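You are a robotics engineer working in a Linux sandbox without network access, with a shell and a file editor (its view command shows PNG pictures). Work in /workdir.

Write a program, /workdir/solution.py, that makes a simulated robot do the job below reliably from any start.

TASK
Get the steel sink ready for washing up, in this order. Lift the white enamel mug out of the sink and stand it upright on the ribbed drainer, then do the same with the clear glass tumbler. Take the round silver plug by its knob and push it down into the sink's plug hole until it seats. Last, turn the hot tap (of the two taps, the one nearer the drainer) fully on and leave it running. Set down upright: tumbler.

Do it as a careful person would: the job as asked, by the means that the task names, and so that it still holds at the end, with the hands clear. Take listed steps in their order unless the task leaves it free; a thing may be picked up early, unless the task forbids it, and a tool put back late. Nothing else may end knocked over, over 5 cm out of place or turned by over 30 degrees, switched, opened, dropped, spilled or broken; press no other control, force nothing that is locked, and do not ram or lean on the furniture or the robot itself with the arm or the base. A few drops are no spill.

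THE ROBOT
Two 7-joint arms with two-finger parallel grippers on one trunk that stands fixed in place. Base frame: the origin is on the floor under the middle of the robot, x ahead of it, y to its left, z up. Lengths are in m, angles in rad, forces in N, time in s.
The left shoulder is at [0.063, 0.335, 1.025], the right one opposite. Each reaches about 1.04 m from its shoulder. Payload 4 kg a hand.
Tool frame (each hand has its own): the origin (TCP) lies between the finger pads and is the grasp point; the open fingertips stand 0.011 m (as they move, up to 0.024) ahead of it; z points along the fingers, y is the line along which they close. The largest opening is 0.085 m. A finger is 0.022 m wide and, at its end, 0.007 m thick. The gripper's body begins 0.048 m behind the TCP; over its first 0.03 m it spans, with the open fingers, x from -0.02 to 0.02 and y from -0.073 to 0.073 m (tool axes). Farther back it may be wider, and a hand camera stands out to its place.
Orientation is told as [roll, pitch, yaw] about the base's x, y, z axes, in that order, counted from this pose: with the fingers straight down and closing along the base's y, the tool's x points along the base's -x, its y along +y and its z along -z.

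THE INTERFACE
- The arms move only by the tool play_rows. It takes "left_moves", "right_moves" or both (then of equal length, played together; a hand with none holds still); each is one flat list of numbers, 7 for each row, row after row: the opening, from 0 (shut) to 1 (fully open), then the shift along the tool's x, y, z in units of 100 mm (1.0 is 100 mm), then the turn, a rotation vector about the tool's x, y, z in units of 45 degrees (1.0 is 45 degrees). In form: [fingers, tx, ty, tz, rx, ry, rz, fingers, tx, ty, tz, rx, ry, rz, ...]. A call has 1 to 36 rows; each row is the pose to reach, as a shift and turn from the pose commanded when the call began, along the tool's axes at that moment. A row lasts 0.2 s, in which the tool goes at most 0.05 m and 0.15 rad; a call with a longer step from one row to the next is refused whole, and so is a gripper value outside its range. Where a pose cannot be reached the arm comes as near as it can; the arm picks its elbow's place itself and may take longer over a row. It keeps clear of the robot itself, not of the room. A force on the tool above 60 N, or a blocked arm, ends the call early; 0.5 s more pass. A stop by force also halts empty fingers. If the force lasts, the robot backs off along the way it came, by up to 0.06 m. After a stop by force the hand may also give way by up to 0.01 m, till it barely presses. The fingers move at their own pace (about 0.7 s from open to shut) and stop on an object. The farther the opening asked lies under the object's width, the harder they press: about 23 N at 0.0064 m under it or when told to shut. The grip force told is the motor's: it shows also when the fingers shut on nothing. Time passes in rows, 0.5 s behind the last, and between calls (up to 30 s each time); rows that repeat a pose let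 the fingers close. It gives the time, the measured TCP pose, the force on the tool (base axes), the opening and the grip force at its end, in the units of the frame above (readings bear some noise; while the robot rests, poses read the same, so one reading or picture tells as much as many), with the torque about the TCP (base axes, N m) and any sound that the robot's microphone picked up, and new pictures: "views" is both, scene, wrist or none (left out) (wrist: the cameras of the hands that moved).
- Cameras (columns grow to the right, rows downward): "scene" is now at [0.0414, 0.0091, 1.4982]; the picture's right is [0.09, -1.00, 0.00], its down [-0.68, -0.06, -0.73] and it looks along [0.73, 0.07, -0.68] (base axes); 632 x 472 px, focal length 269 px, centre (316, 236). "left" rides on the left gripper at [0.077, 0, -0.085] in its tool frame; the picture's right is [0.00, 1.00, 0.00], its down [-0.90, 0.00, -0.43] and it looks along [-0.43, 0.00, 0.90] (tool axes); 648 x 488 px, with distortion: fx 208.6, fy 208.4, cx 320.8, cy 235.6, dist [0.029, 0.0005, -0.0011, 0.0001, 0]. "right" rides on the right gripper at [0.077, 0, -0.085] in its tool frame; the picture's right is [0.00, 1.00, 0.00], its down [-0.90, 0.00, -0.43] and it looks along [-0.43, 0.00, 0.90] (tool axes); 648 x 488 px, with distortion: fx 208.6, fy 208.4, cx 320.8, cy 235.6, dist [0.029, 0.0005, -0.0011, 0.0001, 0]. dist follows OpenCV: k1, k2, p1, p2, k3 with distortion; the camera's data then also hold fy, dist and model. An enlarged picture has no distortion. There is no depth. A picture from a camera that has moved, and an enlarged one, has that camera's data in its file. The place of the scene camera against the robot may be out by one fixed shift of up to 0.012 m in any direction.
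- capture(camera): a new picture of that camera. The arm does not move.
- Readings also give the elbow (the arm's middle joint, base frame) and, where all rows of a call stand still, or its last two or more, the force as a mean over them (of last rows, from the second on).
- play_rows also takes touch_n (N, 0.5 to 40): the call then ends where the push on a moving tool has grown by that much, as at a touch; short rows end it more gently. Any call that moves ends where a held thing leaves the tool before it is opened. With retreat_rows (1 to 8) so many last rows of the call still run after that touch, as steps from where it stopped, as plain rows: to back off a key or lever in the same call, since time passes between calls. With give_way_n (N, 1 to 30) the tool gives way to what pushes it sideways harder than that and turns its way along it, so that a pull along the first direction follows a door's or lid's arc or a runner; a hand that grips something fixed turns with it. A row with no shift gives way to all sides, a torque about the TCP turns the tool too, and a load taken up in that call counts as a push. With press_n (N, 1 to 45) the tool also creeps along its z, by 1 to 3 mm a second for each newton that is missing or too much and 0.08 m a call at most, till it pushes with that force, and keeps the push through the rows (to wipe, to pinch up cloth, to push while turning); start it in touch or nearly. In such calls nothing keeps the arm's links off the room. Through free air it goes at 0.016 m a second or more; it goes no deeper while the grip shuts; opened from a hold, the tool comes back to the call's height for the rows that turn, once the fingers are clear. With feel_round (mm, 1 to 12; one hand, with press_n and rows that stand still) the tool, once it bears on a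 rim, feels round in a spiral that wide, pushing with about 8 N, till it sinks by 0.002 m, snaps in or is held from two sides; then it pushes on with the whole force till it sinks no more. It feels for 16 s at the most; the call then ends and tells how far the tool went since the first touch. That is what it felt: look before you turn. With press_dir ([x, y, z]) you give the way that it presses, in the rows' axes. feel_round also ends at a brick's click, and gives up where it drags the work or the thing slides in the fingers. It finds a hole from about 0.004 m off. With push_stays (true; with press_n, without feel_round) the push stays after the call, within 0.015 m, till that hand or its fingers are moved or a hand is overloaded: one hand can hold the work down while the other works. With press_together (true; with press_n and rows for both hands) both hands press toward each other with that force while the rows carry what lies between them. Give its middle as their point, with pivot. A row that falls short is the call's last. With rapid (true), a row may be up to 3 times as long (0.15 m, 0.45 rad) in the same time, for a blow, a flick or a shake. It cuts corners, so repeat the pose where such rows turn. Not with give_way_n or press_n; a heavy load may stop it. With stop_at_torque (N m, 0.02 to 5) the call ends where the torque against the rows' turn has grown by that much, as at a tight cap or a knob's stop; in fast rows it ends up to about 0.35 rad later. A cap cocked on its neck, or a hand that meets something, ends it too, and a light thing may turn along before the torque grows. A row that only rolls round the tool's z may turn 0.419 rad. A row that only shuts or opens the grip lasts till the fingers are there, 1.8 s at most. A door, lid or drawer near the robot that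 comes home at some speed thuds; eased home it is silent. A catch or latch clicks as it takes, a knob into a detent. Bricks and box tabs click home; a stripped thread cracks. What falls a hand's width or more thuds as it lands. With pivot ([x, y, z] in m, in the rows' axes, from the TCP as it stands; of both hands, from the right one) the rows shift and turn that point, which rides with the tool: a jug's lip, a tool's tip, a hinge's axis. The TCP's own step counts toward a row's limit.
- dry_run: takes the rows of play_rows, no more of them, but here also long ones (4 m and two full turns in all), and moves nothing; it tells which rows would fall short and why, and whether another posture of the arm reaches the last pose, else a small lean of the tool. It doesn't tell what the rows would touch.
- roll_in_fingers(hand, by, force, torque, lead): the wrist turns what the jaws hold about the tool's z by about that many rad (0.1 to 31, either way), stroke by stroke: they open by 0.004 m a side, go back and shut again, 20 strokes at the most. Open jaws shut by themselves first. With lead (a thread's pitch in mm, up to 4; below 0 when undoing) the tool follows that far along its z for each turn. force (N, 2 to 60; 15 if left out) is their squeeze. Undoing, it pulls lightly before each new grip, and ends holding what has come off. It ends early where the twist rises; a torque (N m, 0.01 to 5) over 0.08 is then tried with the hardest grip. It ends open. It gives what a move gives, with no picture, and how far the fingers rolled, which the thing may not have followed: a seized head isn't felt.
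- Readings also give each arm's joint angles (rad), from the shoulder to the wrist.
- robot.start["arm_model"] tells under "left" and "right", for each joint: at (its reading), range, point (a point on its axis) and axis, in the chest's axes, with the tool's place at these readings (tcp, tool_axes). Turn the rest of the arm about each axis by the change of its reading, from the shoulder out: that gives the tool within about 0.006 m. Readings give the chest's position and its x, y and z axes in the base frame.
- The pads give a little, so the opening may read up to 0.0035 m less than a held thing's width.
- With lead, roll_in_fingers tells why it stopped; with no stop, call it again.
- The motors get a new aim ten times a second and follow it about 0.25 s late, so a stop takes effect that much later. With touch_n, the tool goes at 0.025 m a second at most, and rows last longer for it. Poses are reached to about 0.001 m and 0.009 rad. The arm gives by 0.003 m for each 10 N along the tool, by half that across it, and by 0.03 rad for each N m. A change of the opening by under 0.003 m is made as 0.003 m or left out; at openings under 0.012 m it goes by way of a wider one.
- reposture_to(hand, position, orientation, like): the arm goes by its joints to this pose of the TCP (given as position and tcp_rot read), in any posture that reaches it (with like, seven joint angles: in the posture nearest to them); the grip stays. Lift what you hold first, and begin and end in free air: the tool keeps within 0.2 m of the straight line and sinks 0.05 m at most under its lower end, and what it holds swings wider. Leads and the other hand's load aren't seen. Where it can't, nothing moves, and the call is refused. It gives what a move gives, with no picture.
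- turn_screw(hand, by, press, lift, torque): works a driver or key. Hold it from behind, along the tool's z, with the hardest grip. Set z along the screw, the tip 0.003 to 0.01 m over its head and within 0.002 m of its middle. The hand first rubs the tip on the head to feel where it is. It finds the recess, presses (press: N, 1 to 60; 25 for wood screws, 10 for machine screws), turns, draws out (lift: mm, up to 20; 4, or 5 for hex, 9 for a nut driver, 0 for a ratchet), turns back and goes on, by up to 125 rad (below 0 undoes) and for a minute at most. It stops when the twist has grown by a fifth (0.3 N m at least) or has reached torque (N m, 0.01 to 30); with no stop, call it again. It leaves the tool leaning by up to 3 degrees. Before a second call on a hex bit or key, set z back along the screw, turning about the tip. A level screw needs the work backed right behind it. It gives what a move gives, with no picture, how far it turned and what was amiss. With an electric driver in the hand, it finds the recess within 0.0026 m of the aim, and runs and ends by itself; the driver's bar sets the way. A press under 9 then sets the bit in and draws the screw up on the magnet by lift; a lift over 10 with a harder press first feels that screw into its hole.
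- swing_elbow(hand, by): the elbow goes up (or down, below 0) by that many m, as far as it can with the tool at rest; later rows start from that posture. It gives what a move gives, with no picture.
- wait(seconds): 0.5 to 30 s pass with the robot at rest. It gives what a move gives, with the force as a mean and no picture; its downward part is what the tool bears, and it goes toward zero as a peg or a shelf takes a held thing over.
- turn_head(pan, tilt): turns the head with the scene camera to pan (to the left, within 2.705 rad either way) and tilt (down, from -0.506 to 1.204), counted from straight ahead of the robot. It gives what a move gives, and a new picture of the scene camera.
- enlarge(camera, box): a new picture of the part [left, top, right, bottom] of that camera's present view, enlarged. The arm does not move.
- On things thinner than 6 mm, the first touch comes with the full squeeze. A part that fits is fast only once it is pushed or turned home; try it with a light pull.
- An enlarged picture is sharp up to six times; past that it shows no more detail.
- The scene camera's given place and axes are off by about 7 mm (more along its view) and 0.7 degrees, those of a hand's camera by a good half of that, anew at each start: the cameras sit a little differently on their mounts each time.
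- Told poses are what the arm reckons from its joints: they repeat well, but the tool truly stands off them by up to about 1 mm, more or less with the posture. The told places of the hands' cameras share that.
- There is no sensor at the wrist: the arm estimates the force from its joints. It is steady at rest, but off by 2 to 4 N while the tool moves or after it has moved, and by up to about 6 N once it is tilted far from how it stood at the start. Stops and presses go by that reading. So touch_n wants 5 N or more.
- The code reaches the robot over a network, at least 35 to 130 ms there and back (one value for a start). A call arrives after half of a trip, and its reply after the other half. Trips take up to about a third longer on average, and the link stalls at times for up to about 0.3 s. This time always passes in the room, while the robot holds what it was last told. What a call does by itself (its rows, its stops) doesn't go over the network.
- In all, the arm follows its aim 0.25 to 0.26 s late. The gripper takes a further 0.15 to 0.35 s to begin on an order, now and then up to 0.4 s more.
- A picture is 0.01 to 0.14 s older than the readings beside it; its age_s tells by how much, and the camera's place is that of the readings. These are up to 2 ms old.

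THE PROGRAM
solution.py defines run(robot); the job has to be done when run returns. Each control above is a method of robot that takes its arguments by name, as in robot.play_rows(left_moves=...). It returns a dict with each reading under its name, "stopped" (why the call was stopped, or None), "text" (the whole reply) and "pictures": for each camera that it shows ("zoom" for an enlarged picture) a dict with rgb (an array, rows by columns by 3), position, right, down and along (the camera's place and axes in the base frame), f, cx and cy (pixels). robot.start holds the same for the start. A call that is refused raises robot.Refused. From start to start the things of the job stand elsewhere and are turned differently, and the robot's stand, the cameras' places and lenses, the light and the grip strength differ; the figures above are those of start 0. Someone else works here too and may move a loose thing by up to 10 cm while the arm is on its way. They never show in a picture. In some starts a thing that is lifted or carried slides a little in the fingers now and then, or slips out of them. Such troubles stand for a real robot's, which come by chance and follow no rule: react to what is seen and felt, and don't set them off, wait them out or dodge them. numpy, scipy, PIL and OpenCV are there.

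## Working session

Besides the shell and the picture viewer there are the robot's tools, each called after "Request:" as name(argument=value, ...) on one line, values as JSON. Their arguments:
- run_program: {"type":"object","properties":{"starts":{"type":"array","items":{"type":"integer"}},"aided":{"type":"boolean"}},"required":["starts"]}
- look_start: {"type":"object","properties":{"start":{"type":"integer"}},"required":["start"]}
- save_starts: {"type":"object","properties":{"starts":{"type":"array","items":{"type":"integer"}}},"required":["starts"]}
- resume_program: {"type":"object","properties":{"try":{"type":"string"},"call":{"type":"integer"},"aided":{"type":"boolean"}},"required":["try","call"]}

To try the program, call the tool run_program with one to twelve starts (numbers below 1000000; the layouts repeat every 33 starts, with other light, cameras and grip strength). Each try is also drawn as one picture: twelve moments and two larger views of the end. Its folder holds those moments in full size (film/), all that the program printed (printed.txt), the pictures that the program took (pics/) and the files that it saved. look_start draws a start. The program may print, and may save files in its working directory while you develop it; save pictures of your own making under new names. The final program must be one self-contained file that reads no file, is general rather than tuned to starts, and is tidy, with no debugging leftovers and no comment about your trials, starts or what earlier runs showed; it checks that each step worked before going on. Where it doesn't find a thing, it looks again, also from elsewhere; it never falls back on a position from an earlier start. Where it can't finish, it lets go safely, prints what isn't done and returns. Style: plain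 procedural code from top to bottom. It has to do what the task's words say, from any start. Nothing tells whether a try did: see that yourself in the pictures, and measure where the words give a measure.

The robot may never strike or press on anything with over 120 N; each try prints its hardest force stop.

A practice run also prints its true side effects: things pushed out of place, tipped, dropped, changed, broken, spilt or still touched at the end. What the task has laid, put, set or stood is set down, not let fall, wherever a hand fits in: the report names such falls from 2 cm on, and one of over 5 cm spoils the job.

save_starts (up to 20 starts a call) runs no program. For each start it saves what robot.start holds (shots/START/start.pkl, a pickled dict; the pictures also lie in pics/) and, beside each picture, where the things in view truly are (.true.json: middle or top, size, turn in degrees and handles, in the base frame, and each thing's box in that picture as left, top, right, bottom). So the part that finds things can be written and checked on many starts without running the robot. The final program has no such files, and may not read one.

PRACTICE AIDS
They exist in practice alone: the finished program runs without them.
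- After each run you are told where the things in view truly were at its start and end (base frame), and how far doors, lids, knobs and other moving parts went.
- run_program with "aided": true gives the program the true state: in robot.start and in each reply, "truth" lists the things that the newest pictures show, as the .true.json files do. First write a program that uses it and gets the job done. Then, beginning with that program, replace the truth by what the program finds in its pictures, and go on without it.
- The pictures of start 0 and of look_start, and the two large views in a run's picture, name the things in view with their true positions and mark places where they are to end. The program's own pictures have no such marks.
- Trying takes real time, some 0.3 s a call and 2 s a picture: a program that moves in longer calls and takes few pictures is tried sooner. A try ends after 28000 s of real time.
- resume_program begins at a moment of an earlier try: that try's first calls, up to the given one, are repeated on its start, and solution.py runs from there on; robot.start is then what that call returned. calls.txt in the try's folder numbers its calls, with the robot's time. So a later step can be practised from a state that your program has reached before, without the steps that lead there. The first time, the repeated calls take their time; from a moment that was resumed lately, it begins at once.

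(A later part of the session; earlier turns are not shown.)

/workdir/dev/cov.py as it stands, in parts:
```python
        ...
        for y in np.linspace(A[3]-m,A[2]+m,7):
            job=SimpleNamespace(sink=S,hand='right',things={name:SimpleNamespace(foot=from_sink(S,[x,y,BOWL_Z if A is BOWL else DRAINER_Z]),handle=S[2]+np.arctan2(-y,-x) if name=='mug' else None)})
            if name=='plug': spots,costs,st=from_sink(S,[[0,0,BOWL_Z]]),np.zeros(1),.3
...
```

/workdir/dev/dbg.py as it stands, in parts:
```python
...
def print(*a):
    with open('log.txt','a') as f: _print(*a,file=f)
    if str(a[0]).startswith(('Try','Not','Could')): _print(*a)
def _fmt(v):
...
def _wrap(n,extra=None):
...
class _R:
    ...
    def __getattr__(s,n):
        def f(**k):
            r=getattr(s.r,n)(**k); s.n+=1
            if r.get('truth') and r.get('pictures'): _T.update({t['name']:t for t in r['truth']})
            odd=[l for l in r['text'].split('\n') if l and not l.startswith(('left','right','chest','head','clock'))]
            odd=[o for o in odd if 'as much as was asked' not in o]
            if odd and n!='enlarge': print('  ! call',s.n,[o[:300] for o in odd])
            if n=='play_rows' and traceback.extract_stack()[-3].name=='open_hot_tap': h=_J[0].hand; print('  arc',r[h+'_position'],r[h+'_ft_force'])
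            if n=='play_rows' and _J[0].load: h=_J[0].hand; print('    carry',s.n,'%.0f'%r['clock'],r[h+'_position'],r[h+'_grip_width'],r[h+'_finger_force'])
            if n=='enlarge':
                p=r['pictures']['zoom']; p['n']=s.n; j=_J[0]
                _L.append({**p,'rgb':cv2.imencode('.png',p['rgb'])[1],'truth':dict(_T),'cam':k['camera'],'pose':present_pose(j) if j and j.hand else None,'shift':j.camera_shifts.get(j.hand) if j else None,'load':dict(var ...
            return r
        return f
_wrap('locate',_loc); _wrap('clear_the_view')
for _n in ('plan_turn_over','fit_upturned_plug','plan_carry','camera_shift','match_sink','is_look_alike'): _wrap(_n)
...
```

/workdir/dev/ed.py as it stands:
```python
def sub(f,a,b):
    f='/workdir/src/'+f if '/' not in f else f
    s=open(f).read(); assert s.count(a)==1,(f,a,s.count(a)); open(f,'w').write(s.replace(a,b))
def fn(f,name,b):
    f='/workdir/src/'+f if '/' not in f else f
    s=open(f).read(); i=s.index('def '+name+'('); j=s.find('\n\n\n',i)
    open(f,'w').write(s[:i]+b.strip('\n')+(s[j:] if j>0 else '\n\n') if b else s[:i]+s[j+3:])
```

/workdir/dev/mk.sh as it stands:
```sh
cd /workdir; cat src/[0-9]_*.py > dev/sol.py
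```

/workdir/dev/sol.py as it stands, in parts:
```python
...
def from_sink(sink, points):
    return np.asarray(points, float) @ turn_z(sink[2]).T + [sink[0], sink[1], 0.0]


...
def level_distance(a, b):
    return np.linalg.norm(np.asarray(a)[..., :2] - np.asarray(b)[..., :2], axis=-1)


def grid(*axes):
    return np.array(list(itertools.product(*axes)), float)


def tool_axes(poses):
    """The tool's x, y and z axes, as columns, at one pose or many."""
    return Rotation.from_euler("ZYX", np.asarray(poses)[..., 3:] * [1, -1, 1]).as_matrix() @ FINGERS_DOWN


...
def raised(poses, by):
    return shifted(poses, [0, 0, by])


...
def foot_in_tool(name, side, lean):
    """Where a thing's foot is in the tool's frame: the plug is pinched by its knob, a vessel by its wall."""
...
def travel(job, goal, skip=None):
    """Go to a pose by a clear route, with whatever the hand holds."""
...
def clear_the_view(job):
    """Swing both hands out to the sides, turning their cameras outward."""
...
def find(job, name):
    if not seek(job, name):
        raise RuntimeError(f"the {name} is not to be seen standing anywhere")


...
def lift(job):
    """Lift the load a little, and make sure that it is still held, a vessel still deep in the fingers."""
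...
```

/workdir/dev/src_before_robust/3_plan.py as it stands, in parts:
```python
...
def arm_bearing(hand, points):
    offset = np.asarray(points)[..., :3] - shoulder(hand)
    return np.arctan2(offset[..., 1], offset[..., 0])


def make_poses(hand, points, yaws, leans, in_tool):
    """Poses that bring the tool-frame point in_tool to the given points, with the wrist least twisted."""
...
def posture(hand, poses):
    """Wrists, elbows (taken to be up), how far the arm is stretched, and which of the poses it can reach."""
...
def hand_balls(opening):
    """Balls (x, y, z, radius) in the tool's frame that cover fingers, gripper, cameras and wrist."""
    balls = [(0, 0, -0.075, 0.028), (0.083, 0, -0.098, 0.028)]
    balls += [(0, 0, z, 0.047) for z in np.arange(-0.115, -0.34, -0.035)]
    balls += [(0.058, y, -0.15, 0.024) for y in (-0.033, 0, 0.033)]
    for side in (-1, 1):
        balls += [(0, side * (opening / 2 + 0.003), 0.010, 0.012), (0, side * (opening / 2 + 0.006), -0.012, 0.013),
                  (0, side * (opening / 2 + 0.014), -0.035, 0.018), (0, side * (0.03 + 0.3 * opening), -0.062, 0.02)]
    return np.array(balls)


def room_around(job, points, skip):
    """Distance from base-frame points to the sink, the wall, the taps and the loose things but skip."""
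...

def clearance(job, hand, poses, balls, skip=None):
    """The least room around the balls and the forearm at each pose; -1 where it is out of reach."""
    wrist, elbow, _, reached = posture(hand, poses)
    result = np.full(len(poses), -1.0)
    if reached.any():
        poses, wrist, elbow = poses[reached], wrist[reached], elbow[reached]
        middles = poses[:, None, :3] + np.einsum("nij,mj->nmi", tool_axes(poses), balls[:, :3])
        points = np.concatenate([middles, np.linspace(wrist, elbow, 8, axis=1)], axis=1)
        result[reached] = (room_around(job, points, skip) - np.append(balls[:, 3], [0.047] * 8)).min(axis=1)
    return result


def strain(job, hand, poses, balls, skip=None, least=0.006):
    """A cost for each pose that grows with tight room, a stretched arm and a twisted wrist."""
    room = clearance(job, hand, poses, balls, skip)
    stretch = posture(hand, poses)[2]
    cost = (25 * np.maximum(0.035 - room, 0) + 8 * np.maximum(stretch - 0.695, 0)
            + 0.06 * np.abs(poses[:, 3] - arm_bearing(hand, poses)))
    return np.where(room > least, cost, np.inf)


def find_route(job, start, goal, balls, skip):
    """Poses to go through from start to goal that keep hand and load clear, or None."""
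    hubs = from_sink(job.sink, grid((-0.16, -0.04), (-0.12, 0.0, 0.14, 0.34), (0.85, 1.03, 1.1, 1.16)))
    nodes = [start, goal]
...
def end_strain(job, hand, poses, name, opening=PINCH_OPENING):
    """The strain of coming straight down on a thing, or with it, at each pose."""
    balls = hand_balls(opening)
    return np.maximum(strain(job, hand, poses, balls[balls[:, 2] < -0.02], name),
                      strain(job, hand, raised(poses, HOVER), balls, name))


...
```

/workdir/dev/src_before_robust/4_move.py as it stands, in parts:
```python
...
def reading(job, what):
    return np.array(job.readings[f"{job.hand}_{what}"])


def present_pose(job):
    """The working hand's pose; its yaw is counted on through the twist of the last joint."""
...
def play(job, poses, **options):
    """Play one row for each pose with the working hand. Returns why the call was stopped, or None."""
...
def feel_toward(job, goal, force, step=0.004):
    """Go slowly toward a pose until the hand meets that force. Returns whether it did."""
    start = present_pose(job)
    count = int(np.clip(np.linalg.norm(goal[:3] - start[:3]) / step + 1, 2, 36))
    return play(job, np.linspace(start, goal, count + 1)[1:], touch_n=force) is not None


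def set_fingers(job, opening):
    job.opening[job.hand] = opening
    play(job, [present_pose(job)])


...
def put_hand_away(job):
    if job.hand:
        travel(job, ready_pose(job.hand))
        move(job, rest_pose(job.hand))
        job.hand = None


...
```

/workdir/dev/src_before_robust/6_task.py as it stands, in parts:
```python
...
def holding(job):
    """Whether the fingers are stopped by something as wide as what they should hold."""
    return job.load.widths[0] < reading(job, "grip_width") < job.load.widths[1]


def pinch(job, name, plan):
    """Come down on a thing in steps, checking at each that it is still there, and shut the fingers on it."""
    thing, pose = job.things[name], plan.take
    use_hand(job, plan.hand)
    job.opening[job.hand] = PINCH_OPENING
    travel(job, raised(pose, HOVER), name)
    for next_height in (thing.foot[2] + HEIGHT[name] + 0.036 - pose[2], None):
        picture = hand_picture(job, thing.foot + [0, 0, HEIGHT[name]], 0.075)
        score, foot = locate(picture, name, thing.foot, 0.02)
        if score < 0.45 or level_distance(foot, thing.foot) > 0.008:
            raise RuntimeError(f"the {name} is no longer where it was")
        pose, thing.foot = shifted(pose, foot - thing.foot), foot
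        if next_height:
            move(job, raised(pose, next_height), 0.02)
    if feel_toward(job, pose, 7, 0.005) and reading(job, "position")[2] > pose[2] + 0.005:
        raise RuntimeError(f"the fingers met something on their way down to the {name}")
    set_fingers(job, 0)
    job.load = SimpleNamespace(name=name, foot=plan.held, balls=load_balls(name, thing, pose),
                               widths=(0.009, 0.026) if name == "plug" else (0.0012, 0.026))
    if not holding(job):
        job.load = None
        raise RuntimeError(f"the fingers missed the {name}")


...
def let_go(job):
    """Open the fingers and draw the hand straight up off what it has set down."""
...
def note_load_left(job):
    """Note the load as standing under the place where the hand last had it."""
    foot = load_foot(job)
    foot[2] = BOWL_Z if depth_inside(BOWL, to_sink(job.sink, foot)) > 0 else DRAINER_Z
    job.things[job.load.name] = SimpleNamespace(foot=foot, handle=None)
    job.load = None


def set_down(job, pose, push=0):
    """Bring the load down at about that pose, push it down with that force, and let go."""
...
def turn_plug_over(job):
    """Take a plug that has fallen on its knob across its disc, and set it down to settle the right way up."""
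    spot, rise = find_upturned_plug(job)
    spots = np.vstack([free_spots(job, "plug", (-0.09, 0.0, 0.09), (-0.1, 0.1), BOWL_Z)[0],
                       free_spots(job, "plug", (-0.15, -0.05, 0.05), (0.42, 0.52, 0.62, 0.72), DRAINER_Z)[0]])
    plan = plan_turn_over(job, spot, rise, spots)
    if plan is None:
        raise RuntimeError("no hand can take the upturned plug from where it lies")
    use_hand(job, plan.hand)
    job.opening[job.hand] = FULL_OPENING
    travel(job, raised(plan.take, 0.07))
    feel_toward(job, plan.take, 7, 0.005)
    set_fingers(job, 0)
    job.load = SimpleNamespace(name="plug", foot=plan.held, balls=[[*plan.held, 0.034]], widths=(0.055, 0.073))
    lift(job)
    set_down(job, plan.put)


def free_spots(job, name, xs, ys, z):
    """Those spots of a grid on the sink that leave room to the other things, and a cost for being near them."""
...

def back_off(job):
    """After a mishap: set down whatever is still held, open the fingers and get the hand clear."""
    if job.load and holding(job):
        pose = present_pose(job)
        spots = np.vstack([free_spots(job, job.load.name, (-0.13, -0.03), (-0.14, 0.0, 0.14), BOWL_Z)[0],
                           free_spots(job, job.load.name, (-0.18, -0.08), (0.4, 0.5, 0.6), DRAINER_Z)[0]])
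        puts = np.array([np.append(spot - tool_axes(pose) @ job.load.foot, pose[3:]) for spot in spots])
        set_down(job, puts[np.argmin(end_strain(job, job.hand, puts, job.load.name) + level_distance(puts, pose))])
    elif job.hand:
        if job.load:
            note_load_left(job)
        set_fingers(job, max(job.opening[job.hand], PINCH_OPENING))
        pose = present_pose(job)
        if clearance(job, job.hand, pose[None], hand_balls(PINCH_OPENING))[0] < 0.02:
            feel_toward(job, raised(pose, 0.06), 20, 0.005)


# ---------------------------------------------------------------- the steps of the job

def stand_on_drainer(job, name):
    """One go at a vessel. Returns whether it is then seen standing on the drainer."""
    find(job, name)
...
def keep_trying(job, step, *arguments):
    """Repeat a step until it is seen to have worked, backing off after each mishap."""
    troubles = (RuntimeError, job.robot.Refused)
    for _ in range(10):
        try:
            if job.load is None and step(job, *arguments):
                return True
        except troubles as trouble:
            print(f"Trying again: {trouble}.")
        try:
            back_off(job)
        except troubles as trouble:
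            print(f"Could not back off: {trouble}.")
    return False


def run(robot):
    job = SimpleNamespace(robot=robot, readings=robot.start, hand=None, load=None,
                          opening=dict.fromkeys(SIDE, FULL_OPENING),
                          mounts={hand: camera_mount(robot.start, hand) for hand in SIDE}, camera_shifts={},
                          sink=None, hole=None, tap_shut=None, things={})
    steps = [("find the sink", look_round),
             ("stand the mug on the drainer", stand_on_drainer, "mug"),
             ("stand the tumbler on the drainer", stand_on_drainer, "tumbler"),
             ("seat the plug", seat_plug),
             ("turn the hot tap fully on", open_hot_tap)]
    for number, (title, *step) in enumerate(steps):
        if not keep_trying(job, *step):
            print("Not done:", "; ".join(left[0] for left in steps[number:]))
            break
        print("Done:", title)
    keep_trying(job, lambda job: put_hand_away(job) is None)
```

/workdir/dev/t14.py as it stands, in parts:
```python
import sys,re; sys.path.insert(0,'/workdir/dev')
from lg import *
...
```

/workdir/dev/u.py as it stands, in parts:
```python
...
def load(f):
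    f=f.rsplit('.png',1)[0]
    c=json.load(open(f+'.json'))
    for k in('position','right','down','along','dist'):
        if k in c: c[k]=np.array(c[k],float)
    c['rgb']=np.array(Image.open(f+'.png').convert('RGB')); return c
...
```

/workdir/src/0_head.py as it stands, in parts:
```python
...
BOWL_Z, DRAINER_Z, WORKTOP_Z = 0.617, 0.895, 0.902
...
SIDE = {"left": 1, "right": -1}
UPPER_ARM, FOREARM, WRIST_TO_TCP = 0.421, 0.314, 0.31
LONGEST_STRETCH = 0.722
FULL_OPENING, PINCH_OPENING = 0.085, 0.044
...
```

```bash
cd /workdir && sh dev/mk.sh && (cd dev; for n in mug plug; do echo before $n; python3 cov.py $n; done) > view/cov_before.txt; python3 - <<'E'
import sys; sys.path.insert(0,'/workdir/dev')
from ed import *
sub('3_plan.py','''    """Balls (x, y, z, radius) in the tool's frame that cover fingers, gripper, cameras and wrist."""
    balls = [(0, 0, -0.075, 0.028), (0.083, 0, -0.098, 0.028)]
    balls += [(0, 0, z, 0.047) for z in np.arange(-0.115, -0.34, -0.035)]
''','''    """Balls (x, y, z, radius) in the tool's frame that cover fingers, gripper and cameras."""
    balls = [(0, 0, -0.075, 0.028), (0.083, 0, -0.098, 0.028)]
    balls += [(0, 0, z, ARM_RADIUS) for z in (-0.115, -0.15, -0.185)]
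''')
fn('3_plan.py','clearance','''
def clearance(job, hand, poses, balls, skip=None):
    """The least room around the balls, the wrist and the forearm at each pose; -1 where it is out of reach."""
    wrist, elbow, _, reached = posture(hand, poses)
    result = np.full(len(poses), -1.0)
    if reached.any():
        poses, wrist, elbow = poses[reached], wrist[reached], elbow[reached]
        axes = tool_axes(poses)
        middles = poses[:, None, :3] + np.einsum("nij,mj->nmi", axes, balls[:, :3])
        arm = np.concatenate([np.linspace(wrist + 0.09 * axes[:, :, 2], wrist, 3, endpoint=False, axis=1),
                              np.linspace(wrist, elbow, 8, axis=1)], axis=1)
        # The arm is wider along the wrist's hinge than across it.
        hinge = np.cross(wrist - elbow, axes[:, :, 2])[:, None]
        hinge *= 0.014 / (np.linalg.norm(hinge, axis=2, keepdims=True) + 1e-9)
        room = room_around(job, np.concatenate([middles, arm + hinge, arm - hinge], axis=1), skip)
        result[reached] = (room - np.append(balls[:, 3], [ARM_RADIUS] * 2 * arm.shape[1])).min(axis=1)
    return result
''')
sub('0_head.py','UPPER_ARM, FOREARM, WRIST_TO_TCP = 0.421, 0.314, 0.31','UPPER_ARM, FOREARM, WRIST_TO_TCP, ARM_RADIUS = 0.421, 0.314, 0.31, 0.047')
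E
sh dev/mk.sh; (cd dev; for n in mug plug; do echo after $n; python3 cov.py $n; done) > view/cov_after.txt; cat view/cov_before.txt view/cov_after.txt
```

```text
before mug
 0.158  l0 l0 l8 l8 l7 la -- | ra r8 r7 r8 r7 r0 r0 | rb ra r8 r9 r8 r9 ra | ra r9 r7 r9 r7 r9 ra
 0.104  l0 l0 l5 l4 l6 l8 lb | r7 r1 r5 r3 r5 r0 r0 | r9 r7 r6 r5 r5 r4 r7 | r7 r4 r5 r3 r5 r4 r7
 0.049  l0 l0 l0 l1 l3 l6 la | r0 r0 r0 r1 r0 r0 r0 | r7 r5 r3 r2 r0 r0 r0 | r6 r0 r0 r1 r0 r0 r0
-0.005  l0 l0 l0 l0 l1 l4 l8 | r0 r0 r0 r0 r0 r0 r0 | l0 l0 r0 r0 r0 r0 r0 | r0 r0 r0 r0 r0 r0 r0
-0.059  l0 l0 l0 l0 l0 l3 la | r0 r0 r0 r0 r0 r0 r0 | l0 l0 r0 r0 r0 r0 r0 | r0 r0 r0 r0 r0 r0 r0
-0.113  l0 l0 l0 l0 l0 l0 l9 | r0 r0 r0 r0 r0 r0 r0 | l0 l0 r0 r0 r0 r0 r0 | l0 r0 r0 r0 r0 r0 r0
-0.168  l0 l0 l0 l0 l0 l0 l8 | r0 r0 r0 r0 r0 r0 r0 | l0 l0 r0 r0 r0 r0 r0 | l0 l0 r0 r0 r0 r0 r0
-0.222  -- l0 l0 l0 l0 l0 la | ra r0 r0 r0 r0 r0 ra | ra l0 l0 r0 r0 r0 ra | ra l0 l0 r0 r0 r0 ra
before plug
 0.168  l9 la la la lb lb -- | r9 ra ra ra ra ra r9 | rd lb rb ra ra ra r9 | ra ra ra ra ra ra r9
 0.111  l9 l2 l6 l5 l6 l8 ld | rb r5 r5 r0 r5 r2 rb | ra l6 r6 r5 r5 r5 r9 | r9 r5 r5 r5 r5 r5 r9
 0.054  la l1 l2 l1 l4 l7 lb | ra r1 r2 r0 r2 r1 ra | ra l4 r4 r2 r2 r1 ra | ra r3 r2 r1 r2 r2 ra
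-0.003  la l0 l0 l0 l2 l5 lb | ra r0 r0 r0 r0 r0 ra | ra l2 r1 r0 r0 r0 rb | ra r0 r0 r0 r0 r0 ra
-0.061  la l0 l0 l0 l1 l3 la | ra r0 r0 r0 r0 r0 ra | ra l0 r0 r0 r0 r0 ra | ra r0 r0 r0 r0 r0 ra
-0.118  la l0 l0 l0 l0 l2 la | ra r0 r0 r0 r0 r0 ra | ra r0 r0 r0 r0 r0 ra | ra r0 r0 r0 r0 r0 ra
-0.175  la l0 l0 l0 l0 l1 la | ra r0 r0 r0 r0 r0 ra | ra r0 r0 r0 r0 r0 ra | ra r0 r0 r0 r0 r0 ra
-0.232  -- l9 la la la l9 l9 | r9 ra ra r9 r9 -- -- | r9 r9 ra r9 r9 ra r9 | r9 r9 r9 r8 r8 r9 r9
after mug
 0.158  la l0 l8 l9 l7 la -- | ra r9 r8 r9 r8 r1 ra | rb ra r8 r9 r8 r9 ra | ra r9 r8 r9 r8 r9 ra
 0.104  l0 l1 l6 l4 l6 l8 lc | r7 r4 r4 r3 r5 r1 r0 | r9 r7 r6 r5 r5 r4 r7 | r7 r4 r5 r4 r5 r4 r7
 0.049  l0 l0 l2 l2 l3 l6 la | r5 r0 r1 r1 r0 r0 r0 | r7 r5 r3 r2 r0 r0 r6 | r6 r0 r0 r1 r0 r0 r6
-0.005  l0 l0 l0 l0 l1 l4 l8 | r0 r0 r0 r0 r0 r0 r0 | l0 l0 r0 r0 r0 r0 r0 | r0 r0 r0 r0 r0 r0 r0
-0.059  l0 l0 l0 l0 l0 l3 la | r0 r0 r0 r0 r0 r0 r0 | l0 l0 r0 r0 r0 r0 r0 | r0 r0 r0 r0 r0 r0 r0
-0.113  l0 l0 l0 l0 l0 l0 l9 | r0 r0 r0 r0 r0 r0 r0 | r0 l0 r0 r0 r0 r0 r0 | l0 r0 r0 r0 r0 r0 r0
-0.168  l0 l0 l0 l0 l0 l0 l8 | r0 r0 r0 r0 r0 r0 r0 | r0 l0 r0 r0 r0 r0 r0 | l0 l0 r0 r0 r0 r0 r0
-0.222  -- l0 l0 l0 l0 l0 la | ra r0 r0 r0 r0 r0 ra | ra l0 l0 r0 r0 r0 ra | ra r0 r0 r0 r0 r0 ra
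after plug
 0.168  l9 la la la lb lb -- | r9 ra ra ra ra ra r9 | rc lb rb ra ra ra r9 | ra ra ra ra ra ra r9
 0.111  l9 l2 l6 l5 l6 l8 lc | ra r6 r5 r5 r6 r2 r9 | ra l6 r6 r5 r6 r5 r9 | r9 r6 r5 r5 r5 r5 r9
 0.054  la l1 l3 l2 l4 l7 lb | rb r2 r3 r1 r3 r1 rb | ra l4 r4 r2 r3 r1 ra | ra r3 r2 r1 r2 r2 ra
-0.003  la l0 l0 l0 l2 l5 lb | ra r0 r0 r0 r0 r0 ra | ra l2 r1 r0 r0 r0 rb | ra r0 r0 r0 r0 r0 ra
-0.061  la l0 l0 l0 l1 l3 la | ra r0 r0 r0 r0 r0 ra | ra l0 r0 r0 r0 r0 ra | ra r0 r0 r0 r0 r0 ra
-0.118  la l0 l0 l0 l0 l2 la | ra r0 r0 r0 r0 r0 ra | ra r0 r0 r0 r0 r0 ra | ra r0 r0 r0 r0 r0 ra
-0.175  l9 l0 l0 l0 l0 l0 la | ra r0 r0 r0 r0 r0 ra | ra r0 r0 r0 r0 r0 ra | ra r0 r0 r0 r0 r0 ra
-0.232  -- l9 la la la l9 l9 | r9 ra ra r9 r9 -- -- | r9 r9 ra r9 r9 ra r9 | r9 r9 r9 r8 r8 r9 r9
```

```bash
cd /workdir && python3 - <<'E'
import sys; sys.path.insert(0,'/workdir/dev')
from ed import *
fn('3_plan.py','strain','''
def strain(job, hand, poses, balls, skip=None, least=0.006):
    """A cost for each pose that grows with tight room, a stretched arm and a twisted wrist,
    and near poses that the hand has failed to reach."""
    room = clearance(job, hand, poses, balls, skip)
    stretch = posture(hand, poses)[2]
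    cost = (25 * np.maximum(0.035 - room, 0) + 8 * np.maximum(stretch - 0.695, 0)
            + 0.06 * np.abs(poses[:, 3] - arm_bearing(hand, poses)))
    for missed in job.missed[hand]:
        cost += np.maximum(1 - np.linalg.norm((poses - missed) * [10, 10, 10, 0.7, 5, 0], axis=1), 0)
    return np.where(room > least, cost, np.inf)
''')
fn('4_move.py','move','''
def raise_elbow(job):
    """Swing the elbow back up if it has sagged, which would bring the forearm near the sink."""
    sag = posture(job.hand, present_pose(job)[None])[1][0, 2] - reading(job, "elbow")[2]
    if sag > 0.025:
        job.readings = job.robot.swing_elbow(hand=job.hand, by=float(sag))


def move(job, goal, step=0.04):
    """Go straight to a pose, starting and stopping softly, at no more than step a row."""
    start = present_pose(job)
    rows = max(np.linalg.norm(goal[:3] - start[:3]) / step, np.abs(goal[3:] - start[3:]).sum() / (3.4 * step))
    parts = int(rows / 20) + 1
    count = int(np.ceil(rows / parts)) + 2
    speeds = np.minimum(np.minimum(np.arange(count), np.arange(count)[::-1]) + 1, 3)
    for end in np.linspace(start, goal, parts + 1)[1:]:
        here = present_pose(job)
        stopped = play(job, here + np.outer(np.cumsum(speeds) / speeds.sum(), end - here))
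        if not stopped:
            raise_elbow(job)
        if stopped or np.linalg.norm(reading(job, "position") - end[:3]) > 0.015:
            job.missed[job.hand].append(goal)
            raise RuntimeError(stopped or "the hand fell short of its pose")
''')
sub('6_task.py','''    if feel_toward(job, pose, 7, 0.005) and reading(job, "position")[2] > pose[2] + 0.005:
        raise RuntimeError(f"the fingers met something on their way down to the {name}")
    set_fingers(job, 0)
''','''    close_on(job, pose)
''')
sub('6_task.py','''def pinch(job, name, plan):''','''def close_on(job, pose):
    """Feel the last of the way down to a pose, and shut the fingers there."""
    feel_toward(job, pose, 7, 0.005)
    if reading(job, "position")[2] > pose[2] + 0.005:
        job.missed[job.hand].append(pose)
        raise RuntimeError("the hand met something on its way down")
    set_fingers(job, 0)


def pinch(job, name, plan):''')
sub('6_task.py','''    feel_toward(job, plan.take, 7, 0.005)
    set_fingers(job, 0)
''','''    close_on(job, plan.take)
''')
fn('6_task.py','back_off','''
def back_off(job):
    """After a mishap: get the hand clear, and set down whatever it still holds."""
    if job.hand is None:
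        return
    if job.load and not holding(job):
        note_load_left(job)
    if job.load is None:
        set_fingers(job, max(job.opening[job.hand], PINCH_OPENING))
    pose = present_pose(job)
    if clearance(job, job.hand, pose[None], hand_balls(PINCH_OPENING), job.load and job.load.name)[0] < 0.02:
        feel_toward(job, raised(pose, 0.06), 20, 0.005)
    if job.load:
        spots = np.vstack([free_spots(job, job.load.name, (-0.13, -0.03), (-0.14, 0.0, 0.14), BOWL_Z)[0],
                           free_spots(job, job.load.name, (-0.18, -0.08), (0.4, 0.5, 0.6), DRAINER_Z)[0]])
        spot_of, yaws = grid(range(len(spots)), pose[3] + np.radians(np.arange(0, 360, 20))).T
        puts = make_poses(job.hand, spots[spot_of.astype(int)], yaws, pose[4], job.load.foot)
        costs = (end_strain(job, job.hand, puts, job.load.name) + level_distance(puts, pose)
                 + 0.3 * np.abs(puts[:, 3] - pose[3]))
        set_down(job, puts[np.argmin(costs)])
''')
sub('6_task.py','''def run(robot):''','''def finish(job):
    """Put the hand away. A load for which there was no way is lowered where it is and let go."""
    if job.load:
        for _ in range(4):
            if feel_toward(job, raised(present_pose(job), -0.14), 6):
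                break
        let_go(job)
    put_hand_away(job)
    return True


def run(robot):''')
sub('6_task.py','''    keep_trying(job, lambda job: put_hand_away(job) is None)''','''    keep_trying(job, finish)''')
sub('6_task.py','''            if job.load is None and step(job, *arguments):''','''            if (job.load is None or step is finish) and step(job, *arguments):''')
sub('6_task.py','''opening=dict.fromkeys(SIDE, FULL_OPENING),
''','''opening=dict.fromkeys(SIDE, FULL_OPENING), missed={hand: [] for hand in SIDE},
''')
E
sed -i "s/job=SimpleNamespace(sink=S,/job=SimpleNamespace(missed={'left':[],'right':[]},sink=S,/" dev/cov.py
grep -n "feel_toward .* 7 0.005" runs/02[1235]_*/log.txt | python3 -c "
import sys,re,numpy as np
d=[]
for l in sys.stdin:
    m=re.search(r'feel_toward \[([^\]]*)\] 7 0.005 -> (\w+) at \[([^\]]*)\]',l)
    d.append((round(float(m[3].split()[2])-float(m[1].split()[2]),4),m[2],l.split('/')[1]))
d.sort(); print(len(d),d[:3],d[-8:])"; grep -n "feel_toward .* 7 0.005" runs/024_*/log.txt runs/026_*/log.txt | cut -c1-220 | grep -v "0.652 " | tail -22
```

```text
167 [(-0.0011, 'False', '022_start123'), (-0.0011, 'False', '023_start129'), (-0.0011, 'False', '025_start105')] [(0.0007, 'False', '023_start139'), (0.0008, 'False', '021_start108'), (0.0009, 'False', '021_start107'), (0.0012, 'False', '021_start101'), (0.0013, 'False', '022_start122'), (0.0013, 'False', '025_start102'), (0.0014, 'False', '021_start103'), (0.0022, 'False', '023_start139')]
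runs/026_start11/log.txt:80:  194 feel_toward [ 0.7023  0.3896  0.9306 -0.      0.3     0.    ] 7 0.005 -> False at [ 0.7019  0.3898  0.9308 -0.0056  0.297   0.003 ] F [ 0.4 -0.3  0.2] w 0.0443 el 1.349
runs/026_start11/log.txt:106:  248 feel_toward [ 0.7239 -0.1335  0.6516  0.8727  0.9     0.    ] 7 0.005 -> False at [ 0.7305 -0.129   0.6713  0.9146  0.915  -0.038 ] F [-1.3  0.4 -0.3] w 0.0435 el 1.053
runs/026_start11/log.txt:127:  265 feel_toward [ 0.7301 -0.1265  0.6522  0.3491  0.075   0.    ] 7 0.005 -> False at [ 0.7305 -0.1262  0.6511  0.3456  0.073  -0.005 ] F [1.5 1.1 2.8] w 0.044 el 1.115
runs/026_start12/log.txt:22:  62 feel_toward [ 0.6559  0.5077  0.657  -0.5236  0.      0.    ] 7 0.005 -> False at [ 0.6554  0.5081  0.6572 -0.5276 -0.      0.002 ] F [1.3 0.4 1.4] w 0.0444 el 1.103
runs/026_start12/log.txt:44:  100 feel_toward [ 0.5961  0.3438  0.669  -0.      0.      0.    ] 7 0.005 -> False at [ 0.5962  0.3436  0.6688 -0.0036 -0.003   0.    ] F [ 0.6 -0.7  0.1] w 0.0444 el 1.168
runs/026_start12/log.txt:70:  147 feel_toward [0.2677 0.5434 0.93   0.8727 0.     0.    ] 7 0.005 -> False at [ 0.2678  0.5441  0.9297  0.8726 -0.      0.002 ] F [1.3 0.6 1. ] w 0.0444 el 1.437
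runs/026_start12/log.txt:95:  189 feel_toward [ 0.7388  0.3562  0.6516 -0.      0.9     0.    ] 7 0.005 -> False at [ 0.7388  0.3571  0.6519 -0.0056  0.904   0.004 ] F [ 0.  -0.9  1.3] w 0.0444 el 1.1011
runs/026_start12/log.txt:119:  265 feel_toward [ 0.6071  0.4647  0.645  -0.7854 -0.6     0.    ] 7 0.005 -> False at [ 0.6066  0.4656  0.6445 -0.7856 -0.6    -0.003 ] F [ 1.4 -1.7  1.9] w 0.0851 el 1.049
runs/026_start19/log.txt:24:  76 feel_toward [ 0.7838 -0.2986  0.6623 -0.3491  0.225   0.    ] 7 0.005 -> False at [ 0.7829 -0.2989  0.6613 -0.3526  0.224   0.    ] F [-0.4  0.3  0.5] w 0.0439 el 1.1429
runs/026_start19/log.txt:46:  119 feel_toward [ 0.6165 -0.1865  0.6623 -0.3491  0.225   0.    ] 7 0.005 -> False at [ 0.6169 -0.1863  0.6614 -0.3486  0.23   -0.002 ] F [0.2 0.4 0.7] w 0.0445 el 1.1021
runs/026_start19/log.txt:67:  158 feel_toward [ 0.5378 -0.0951  0.669  -0.5236  0.      0.    ] 7 0.005 -> False at [ 0.538  -0.0949  0.6692 -0.5196 -0.      0.004 ] F [ 0.2  1.4 -0.1] w 0.0445 el 1.174
runs/026_start19/log.txt:94:  232 feel_toward [ 0.6436  0.2621  0.93   -0.1745  0.      0.    ] 7 0.005 -> False at [ 0.6434  0.2621  0.9293 -0.1746 -0.002   0.    ] F [-0.3  0.1  0.6] w 0.0449 el 1.3301
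runs/026_start19/log.txt:139:  313 feel_toward [ 0.7236 -0.1859  0.6516  0.8727  0.9     0.    ] 7 0.005 -> False at [ 0.7311 -0.184   0.6706  0.9126  0.909  -0.046 ] F [ 0.6 -1.2  0.6] w 0.0439 el 1.0491
runs/026_start31/log.txt:22:  58 feel_toward [ 0.5859 -0.5098  0.6693 -0.3491  0.525   0.    ] 7 0.005 -> False at [ 0.5865 -0.5101  0.6701 -0.3486  0.52    0.    ] F [0.2 1.  2. ] w 0.0437 el 1.248
runs/026_start31/log.txt:43:  96 feel_toward [ 0.3347 -0.555   0.6743 -1.5708  0.225   0.    ] 7 0.005 -> False at [ 0.3355 -0.5559  0.6749 -1.5766  0.227   0.002 ] F [-0.5  1.2 -0.1] w 0.0443 el 1.2869
runs/026_start31/log.txt:68:  143 feel_toward [ 0.8678 -0.0549  0.9304  0.      0.675   0.    ] 7 0.005 -> False at [ 0.8676 -0.0542  0.9307  0.0016  0.675   0.004 ] F [ 0.8 -2.3  2.2] w 0.0443 el 1.2341
runs/026_start31/log.txt:112:  214 feel_toward [ 0.5568 -0.5336  0.6516 -0.      0.9     0.    ] 7 0.005 -> False at [ 0.5574 -0.5336  0.6516  0.0036  0.899  -0.002 ] F [ 1.3 -1.3  1.4] w 0.045 el 1.1377
runs/026_start6/log.txt:38:  115 feel_toward [ 0.8446 -0.1179  0.6675  0.1745  0.45    0.    ] 7 0.005 -> False at [ 0.8453 -0.1169  0.6671  0.1696  0.454   0.003 ] F [ 1.  -0.3  3.9] w 0.0444 el 1.1061
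runs/026_start6/log.txt:60:  154 feel_toward [ 0.7824 -0.4056  0.6725  0.5236  0.15    0.    ] 7 0.005 -> False at [ 0.7823 -0.406   0.673   0.5206  0.152  -0.007 ] F [-0.9 -0.7  1.3] w 0.0441 el 1.123
runs/026_start6/log.txt:87:  203 feel_toward [ 0.5803  0.3271  0.9302 -0.      0.075   0.    ] 7 0.005 -> False at [ 0.5812  0.3274  0.9303  0.0036  0.077  -0.002 ] F [ 0.5 -1.1  1. ] w 0.0448 el 1.384
runs/026_start6/log.txt:133:  286 feel_toward [ 0.7231 -0.283   0.6516  0.8727  0.9     0.    ] 7 0.005 -> False at [ 0.725  -0.282   0.655   0.8816  0.897  -0.005 ] F [ 2.5 -0.2  2.8] w 0.0441 el 1.0322
runs/026_start6/log.txt:179:  367 feel_toward [ 0.7229 -0.2853  0.6516  0.8727  0.9     0.    ] 7 0.005 -> False at [ 0.7232 -0.2854  0.6517  0.8776  0.901  -0.007 ] F [ 1.3 -1.7  3.4] w 0.0448 el 1.0619
```

```bash
cd /workdir && python3 - <<'E'
import sys; sys.path.insert(0,'/workdir/dev')
from ed import *
fn('4_move.py','raise_elbow','''
def raise_elbow(job):
    """Swing the elbow back up if it has sagged, which brings the forearm near the sink. Returns whether it had."""
    sag = posture(job.hand, present_pose(job)[None])[1][0, 2] - reading(job, "elbow")[2]
    if sag > 0.025:
        job.readings = job.robot.swing_elbow(hand=job.hand, by=float(sag))
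    return sag > 0.025
''')
fn('4_move.py','move','''
def move(job, goal, step=0.04):
    """Go straight to a pose, starting and stopping softly, at no more than step a row."""
    for _ in range(5):
        start = present_pose(job)
        rows = max(np.linalg.norm(goal[:3] - start[:3]) / step, np.abs(goal[3:] - start[3:]).sum() / (3.4 * step))
        part = min(1.0, 33 / max(rows, 1e-6))
        count = int(np.ceil(rows * part)) + 2
        speeds = np.minimum(np.minimum(np.arange(count), np.arange(count)[::-1]) + 1, 3)
        stopped = play(job, start + np.outer(part * np.cumsum(speeds) / speeds.sum(), goal - start))
        if stopped:
            break
        sagged = raise_elbow(job)
        if part == 1.0 and np.linalg.norm(reading(job, "position") - goal[:3]) < 0.015:
            return
        if part == 1.0 and not sagged:
            break
    job.missed[job.hand].append(goal)
    raise RuntimeError(stopped or "the hand fell short of its pose")
''')
fn('6_task.py','finish','''
def put_down_where_it_is(job):
    """Lower a load for which there is no way onto whatever is under it, and let go."""
    for _ in range(4):
        if feel_toward(job, raised(present_pose(job), -0.14), 6):
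            break
    let_go(job)


def withdraw(job):
    put_hand_away(job)
    return True
''')
fn('6_task.py','keep_trying','''
def attempt(job, step, *arguments):
    """Run a step once. A mishap is told and counts as a failure."""
    try:
        return step(job, *arguments)
    except (RuntimeError, job.robot.Refused) as trouble:
        print(f"Trouble: {trouble}.")
        return False


def keep_trying(job, step, *arguments):
    """Repeat a step until it is seen to have worked, backing off after each go that has not."""
    for _ in range(10):
        if job.load is None and attempt(job, step, *arguments):
            return True
        attempt(job, back_off)
    return False
''')
sub('6_task.py','''    keep_trying(job, finish)''','''    if job.load:
        attempt(job, put_down_where_it_is)
    keep_trying(job, withdraw)''')
sub('/workdir/dev/dbg.py',"('Try','Not','Could')","('Tro','Try','Not','Could')")
sub('/workdir/dev/dbg.py',"""            odd=[o for o in odd if 'as much as was asked' not in o]
""","""            odd=[o for o in odd if 'as much as was asked' not in o and 'so far' not in o]
            if n=='swing_elbow': h=k['hand']; j=_J[0]; print('  swing',s.n,'%.1f'%(r['clock']-j.readings['clock']),h,'by %.3f'%k['by'],'got %.3f'%(r[h+'_elbow'][2]-j.readings[h+'_elbow'][2]),'tcp moved %.4f'%np.linalg.norm(np.subtract(r[h+'_position'],j.readings[h+'_position'])),present_pose(j),'load' if j.load else '')
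""")
sub('/workdir/dev/dbg.py',"_wrap('clear_the_view')","_ctv=clear_the_view\ndef clear_the_view(job): _J[0]=job; _ctv(job)")
E
sed -i "s/_wrap('locate',_loc); _ctv/_wrap('locate',_loc)\n_ctv/" dev/dbg.py
cat > dev/exp4.py <<'E'

def open_hot_tap(job):
    rng=np.random.default_rng(int(abs(job.hole[0])*1e7)%100000)
    for k in range(3):
        find(job,'plug'); foot=job.things['plug'].foot; loc=0
        yaws=np.radians(np.arange(0,360,10.)); best=None
        for hand in SIDE:
            held=foot_in_tool('plug',0,0.9); takes=make_poses(hand,foot,yaws,0.9,held); c=end_strain(job,hand,takes,'plug')
            if best is None or c.min()<best.cost: best=SimpleNamespace(cost=c.min(),hand=hand,held=held,take=takes[np.argmin(c)])
        try:
            pinch(job,'plug',best); lift(job)
            for _ in range(500):
                loc=[rng.uniform(-.2,.05),rng.uniform(-.05,.24),rng.uniform(.72,.95)] if k<2 else [rng.uniform(-.17,.05),rng.uniform(.38,.65),.98]
                g=make_poses(job.hand,from_sink(job.sink,loc),rng.uniform(-3,3,1),-.75,np.zeros(3))
                if strain(job,job.hand,g,hand_balls(.085),'plug',.03)[0]<9: break
            travel(job,g[0]); set_fingers(job,.085); note_load_left(job); job.robot.wait(seconds=2)
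        except RuntimeError as e: print('Try: setup',e); attempt(job,back_off)
        t0=job.readings['clock']; r=keep_trying(job,seat_plug); print('Try: drop',k,np.round(loc,2),r,round(job.readings['clock']-t0))
        if not r: break
    return True
E
sh dev/mk.sh; cat dev/sol.py dev/exp4.py dev/dbg.py > solution.py; python3 -c "import solution"; tail -22 dev/dbg.py | cut -c1-150 | tail -9
```

```text
def clear_the_view(job): _J[0]=job; _ctv(job)
for _n in ('plan_turn_over','fit_upturned_plug','plan_carry','camera_shift','match_sink','is_look_alike'): _wrap(_n)
_wrap('inspect',lambda a,r:_fmt(a[0].things.get(a[1])))
_wrap('look_at_tap',lambda a,r:str({k:v for k,v in _T.get('hot tap head',{}).items() if k in('centre','now')}))
for _n in ('feel_toward','set_fingers'): _wrap(_n,_st)
_run=run
def run(robot):
    try: _run(_R(robot))
    finally: pickle.dump(_L,open('log.pkl','wb'))
```

Request:
run_program(starts=[1,6,11,12,19,31], aided=true)

```text
start 1: the program ran to its end; ended at 514 s after 252 calls; force stops 0; side effects: sink drain1 plug was not pressed home; sink drain1 plug was dropped, not set down; picture: runs/027_start1/film.png
truly, at the start (base frame, m): enamel mug middle [0.843, -0.109, 0.657], turned -120.0 degrees; catering sink drainer top [0.725, 0.345, 0.895], turned -90.0 degrees; tumbler middle [0.671, -0.107, 0.663], turned 177.0 degrees; plug middle [0.536, 0.131, 0.908], turned 58.0 degrees; catering sink plug hole top [0.73, -0.228, 0.617], turned -90.0 degrees; hot tap head middle [0.99, -0.138, 1.073], turned to 0.0 degrees (shut 0.0, open 85.0)
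truly, at the end (base frame, m): enamel mug middle [0.561, 0.291, 0.935], turned -78.0 degrees; catering sink drainer top [0.725, 0.345, 0.895], turned -90.0 degrees; tumbler middle [0.685, 0.467, 0.941], turned -161.0 degrees; plug middle [0.858, -0.137, 0.63], turned -177.0 degrees; catering sink plug hole top [0.73, -0.228, 0.617], turned -90.0 degrees; hot tap head middle [0.99, -0.138, 1.073], turned to 0.0 degrees (shut 0.0, open 85.0)
truly, parts that move: hot tap head turns from 0 (shut) to 85 (open) degrees: 0 at the start, 0 to 0 on the way, 0 at the end; cold tap head turns from 0 (shut) to 85 (open) degrees: 0 at the start, 0 to 0 on the way, 0 at the end
Try: drop 0 [-0.2   0.07  0.77] True 47
Trouble: stopped in row 35 (right hand): the arm was blocked (upper arm on something outside); the commanded pose is now the measured one.
Trouble: stopped in row 1 (right hand): the arm was blocked (upper arm on something outside); the commanded pose is now the measured one.
Trouble: stopped in row 1 (right hand): the arm was blocked (upper arm on something outside); the commanded pose is now the measured one.
Trouble: there is no clear way for the hand.
Trouble: there is no clear way for the hand.
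Trouble: there is no clear way for the hand.
Trouble: there is no clear way for the hand.
Trouble: there is no clear way for the hand.
Trouble: there is no clear way for the hand.
Trouble: there is no clear way for the hand.
Trouble: there is no clear way for the hand.
Try: drop 1 [-0.19  0.07  0.78] False 96

start 6: the program ran to its end; ended at 507 s after 277 calls; force stops 0; side effects: sink drain1 plug was dropped, not set down; picture: runs/027_start6/film.png
truly, at the start (base frame, m): enamel mug middle [0.872, -0.146, 0.657], turned 146.0 degrees; catering sink drainer top [0.725, 0.295, 0.895], turned -90.0 degrees; tumbler middle [0.801, -0.438, 0.663], turned 89.0 degrees; plug middle [0.58, 0.327, 0.908], turned 57.0 degrees; catering sink plug hole top [0.73, -0.278, 0.617], turned -90.0 degrees; hot tap head middle [0.99, -0.188, 1.073], turned to 0.0 degrees (shut 0.0, open 85.0)
truly, at the end (base frame, m): enamel mug middle [0.712, 0.122, 0.935], turned -170.0 degrees; catering sink drainer top [0.725, 0.295, 0.895], turned -90.0 degrees; tumbler middle [0.562, 0.138, 0.941], turned 135.0 degrees; plug middle [0.73, -0.278, 0.63], turned -81.0 degrees; catering sink plug hole top [0.73, -0.278, 0.617], turned -90.0 degrees; hot tap head middle [0.99, -0.188, 1.073], turned to 0.0 degrees (shut 0.0, open 85.0); glasswasher start button middle [0.482, 0.83, 1.061], slid to -0.0 (shut 0.0, open 0.002)
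truly, parts that move: hot tap head turns from 0 (shut) to 85 (open) degrees: 0 at the start, 0 to 0 on the way, 0 at the end; glasswasher start button slides from 0 (shut) to 2 (open) mm: -0 at the start, -0 to -0 on the way, -0 at the end; cold tap head turns from 0 (shut) to 85 (open) degrees: 0 at the start, 0 to 0 on the way, 0 at the end
Try: drop 0 [-0.16 -0.04  0.92] True 48
Trouble: there is no clear way for the hand.
Try: drop 1 [-0.06  0.02  0.78] True 66
Try: setup the hand fell short of its pose
Try: drop 2 0 True 44

start 11: the program ran to its end; ended at 1072 s after 610 calls; force stops 0; side effects: none; picture: runs/027_start11/film.png
truly, at the start (base frame, m): enamel mug middle [0.839, -0.216, 0.657], turned -5.0 degrees; catering sink drainer top [0.725, 0.445, 0.895], turned -90.0 degrees; tumbler middle [0.523, -0.134, 0.663], turned 78.0 degrees; plug middle [0.705, 0.39, 0.908], turned -170.0 degrees; catering sink plug hole top [0.73, -0.128, 0.617], turned -90.0 degrees; hot tap head middle [0.99, -0.038, 1.073], turned to 0.0 degrees (shut 0.0, open 85.0)
truly, at the end (base frame, m): enamel mug middle [0.614, 0.569, 0.935], turned 41.0 degrees; catering sink drainer top [0.725, 0.445, 0.895], turned -90.0 degrees; tumbler middle [0.559, 0.283, 0.941], turned 118.0 degrees; plug middle [0.715, -0.192, 0.634], turned 95.0 degrees; catering sink plug hole top [0.73, -0.128, 0.617], turned -90.0 degrees; hot tap head middle [0.99, -0.038, 1.073], turned to 0.0 degrees (shut 0.0, open 85.0)
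truly, parts that move: hot tap head turns from 0 (shut) to 85 (open) degrees: 0 at the start, 0 to 0 on the way, 0 at the end; cold tap head turns from 0 (shut) to 85 (open) degrees: 0 at the start, 0 to 0 on the way, 0 at the end
Trouble: the plug is not to be seen anywhere.
Trouble: the plug is not to be seen anywhere.
Trouble: the plug is not to be seen anywhere.
Trouble: the plug is not to be seen anywhere.
Trouble: the plug is not to be seen anywhere.
Trouble: the plug is not to be seen anywhere.
Trouble: the plug is not to be seen anywhere.
Trouble: the plug is not to be seen anywhere.
Trouble: the plug is not to be seen anywhere.
Trouble: the plug is not to be seen anywhere.
Try: drop 0 [-0.09 -0.01  0.83] False 755

start 12: the program ran to its end; ended at 563 s after 301 calls; force stops 0; side effects: sink drain1 plug was dropped, not set down; picture: runs/027_start12/film.png
truly, at the start (base frame, m): enamel mug middle [0.686, 0.534, 0.657], turned -42.0 degrees; catering sink drainer top [0.339, 0.757, 0.895], turned -45.0 degrees; tumbler middle [0.595, 0.382, 0.663], turned -94.0 degrees; plug middle [0.267, 0.542, 0.908], turned -98.0 degrees; catering sink plug hole top [0.748, 0.355, 0.617], turned -45.0 degrees; hot tap head middle [0.868, 0.603, 1.073], turned to 0.0 degrees (shut 0.0, open 85.0)
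truly, at the end (base frame, m): enamel mug middle [0.522, 0.757, 0.935], turned 12.0 degrees; catering sink drainer top [0.339, 0.757, 0.895], turned -45.0 degrees; tumbler middle [0.314, 0.836, 0.941], turned -39.0 degrees; plug middle [0.746, 0.355, 0.63], turned 104.0 degrees; catering sink plug hole top [0.748, 0.355, 0.617], turned -45.0 degrees; hot tap head middle [0.868, 0.603, 1.073], turned to 0.0 degrees (shut 0.0, open 85.0)
truly, parts that move: hot tap head turns from 0 (shut) to 85 (open) degrees: 0 at the start, 0 to 0 on the way, 0 at the end; cold tap head turns from 0 (shut) to 85 (open) degrees: 0 at the start, 0 to 0 on the way, 0 at the end
Trouble: the mug is no longer where it was.
Trouble: the hand met something on its way down.
Try: drop 0 [-0.04  0.11  0.81] True 147
Try: drop 1 [-0.04  0.18  0.88] True 74
Try: drop 2 [-0.08  0.5   0.98] True 53

start 19: the program ran to its end; ended at 706 s after 391 calls; force stops 0; side effects: sink drain1 plug was dropped, not set down; picture: runs/027_start19/film.png
truly, at the start (base frame, m): enamel mug middle [0.783, -0.253, 0.657], turned 158.0 degrees; catering sink drainer top [0.725, 0.395, 0.895], turned -90.0 degrees; tumbler middle [0.556, -0.061, 0.663], turned -76.0 degrees; plug middle [0.643, 0.263, 0.908], turned 170.0 degrees; catering sink plug hole top [0.73, -0.178, 0.617], turned -90.0 degrees; hot tap head middle [0.99, -0.088, 1.073], turned to 0.0 degrees (shut 0.0, open 85.0)
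truly, at the end (base frame, m): enamel mug middle [0.684, 0.506, 0.935], turned -116.0 degrees; catering sink drainer top [0.725, 0.395, 0.895], turned -90.0 degrees; tumbler middle [0.565, 0.397, 0.941], turned -32.0 degrees; plug middle [0.645, 0.048, 0.63], turned 18.0 degrees; catering sink plug hole top [0.73, -0.178, 0.617], turned -90.0 degrees; hot tap head middle [0.99, -0.088, 1.073], turned to 0.0 degrees (shut 0.0, open 85.0)
truly, parts that move: hot tap head turns from 0 (shut) to 85 (open) degrees: 0 at the start, 0 to 0 on the way, 0 at the end; cold tap head turns from 0 (shut) to 85 (open) degrees: 0 at the start, 0 to 0 on the way, 0 at the end
Trouble: stopped in row 1 (right hand): the held thing left the tool; the commanded pose is now the measured one.
Trouble: stopped in row 16 (right hand): the held thing left the tool; the commanded pose is now the measured one.
Try: drop 0 [-0.03  0.13  0.8 ] True 76
Trouble: there is no clear way for the hand.
Trouble: the hand fell short of its pose.
Trouble: the hand met something on its way down.
Trouble: the hand fell short of its pose.
Trouble: the hand met something on its way down.
Trouble: the hand met something on its way down.
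Trouble: the hand fell short of its pose.
Trouble: the hand fell short of its pose.
Trouble: the hand fell short of its pose.
Trouble: the hand fell short of its pose.
Try: drop 1 [-0.15  0.18  0.8 ] False 231

start 31: the program ran to its end; ended at 472 s after 258 calls; force stops 0; side effects: none; picture: runs/027_start31/film.png
truly, at the start (base frame, m): enamel mug middle [0.611, -0.462, 0.657], turned 42.0 degrees; tumbler middle [0.298, -0.555, 0.663], turned 96.0 degrees; plug middle [0.875, -0.054, 0.908], turned -80.0 degrees; catering sink plug hole top [0.568, -0.535, 0.617], turned -135.0 degrees; hot tap head middle [0.815, -0.656, 1.073], turned to 0.0 degrees (shut 0.0, open 85.0)
truly, at the end (base frame, m): enamel mug middle [0.852, -0.238, 0.935], turned 67.0 degrees; catering sink drainer top [0.969, -0.127, 0.895], turned -135.0 degrees; tumbler middle [0.73, -0.126, 0.941], turned -121.0 degrees; plug middle [0.566, -0.534, 0.63], turned 3.0 degrees; catering sink plug hole top [0.568, -0.535, 0.617], turned -135.0 degrees; hot tap head middle [0.815, -0.656, 1.073], turned to 0.0 degrees (shut 0.0, open 85.0)
truly, parts that move: hot tap head turns from 0 (shut) to 85 (open) degrees: 0 at the start, 0 to 0 on the way, 0 at the end; cold tap head turns from 0 (shut) to 85 (open) degrees: 0 at the start, 0 to 0 on the way, 0 at the end
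Try: drop 0 [-0.07 -0.04  0.77] True 116
Try: drop 1 [-0.15  0.02  0.72] True 36
Try: setup there is no clear way for the hand
Try: drop 2 [0.02 0.6  0.98] True 35
```

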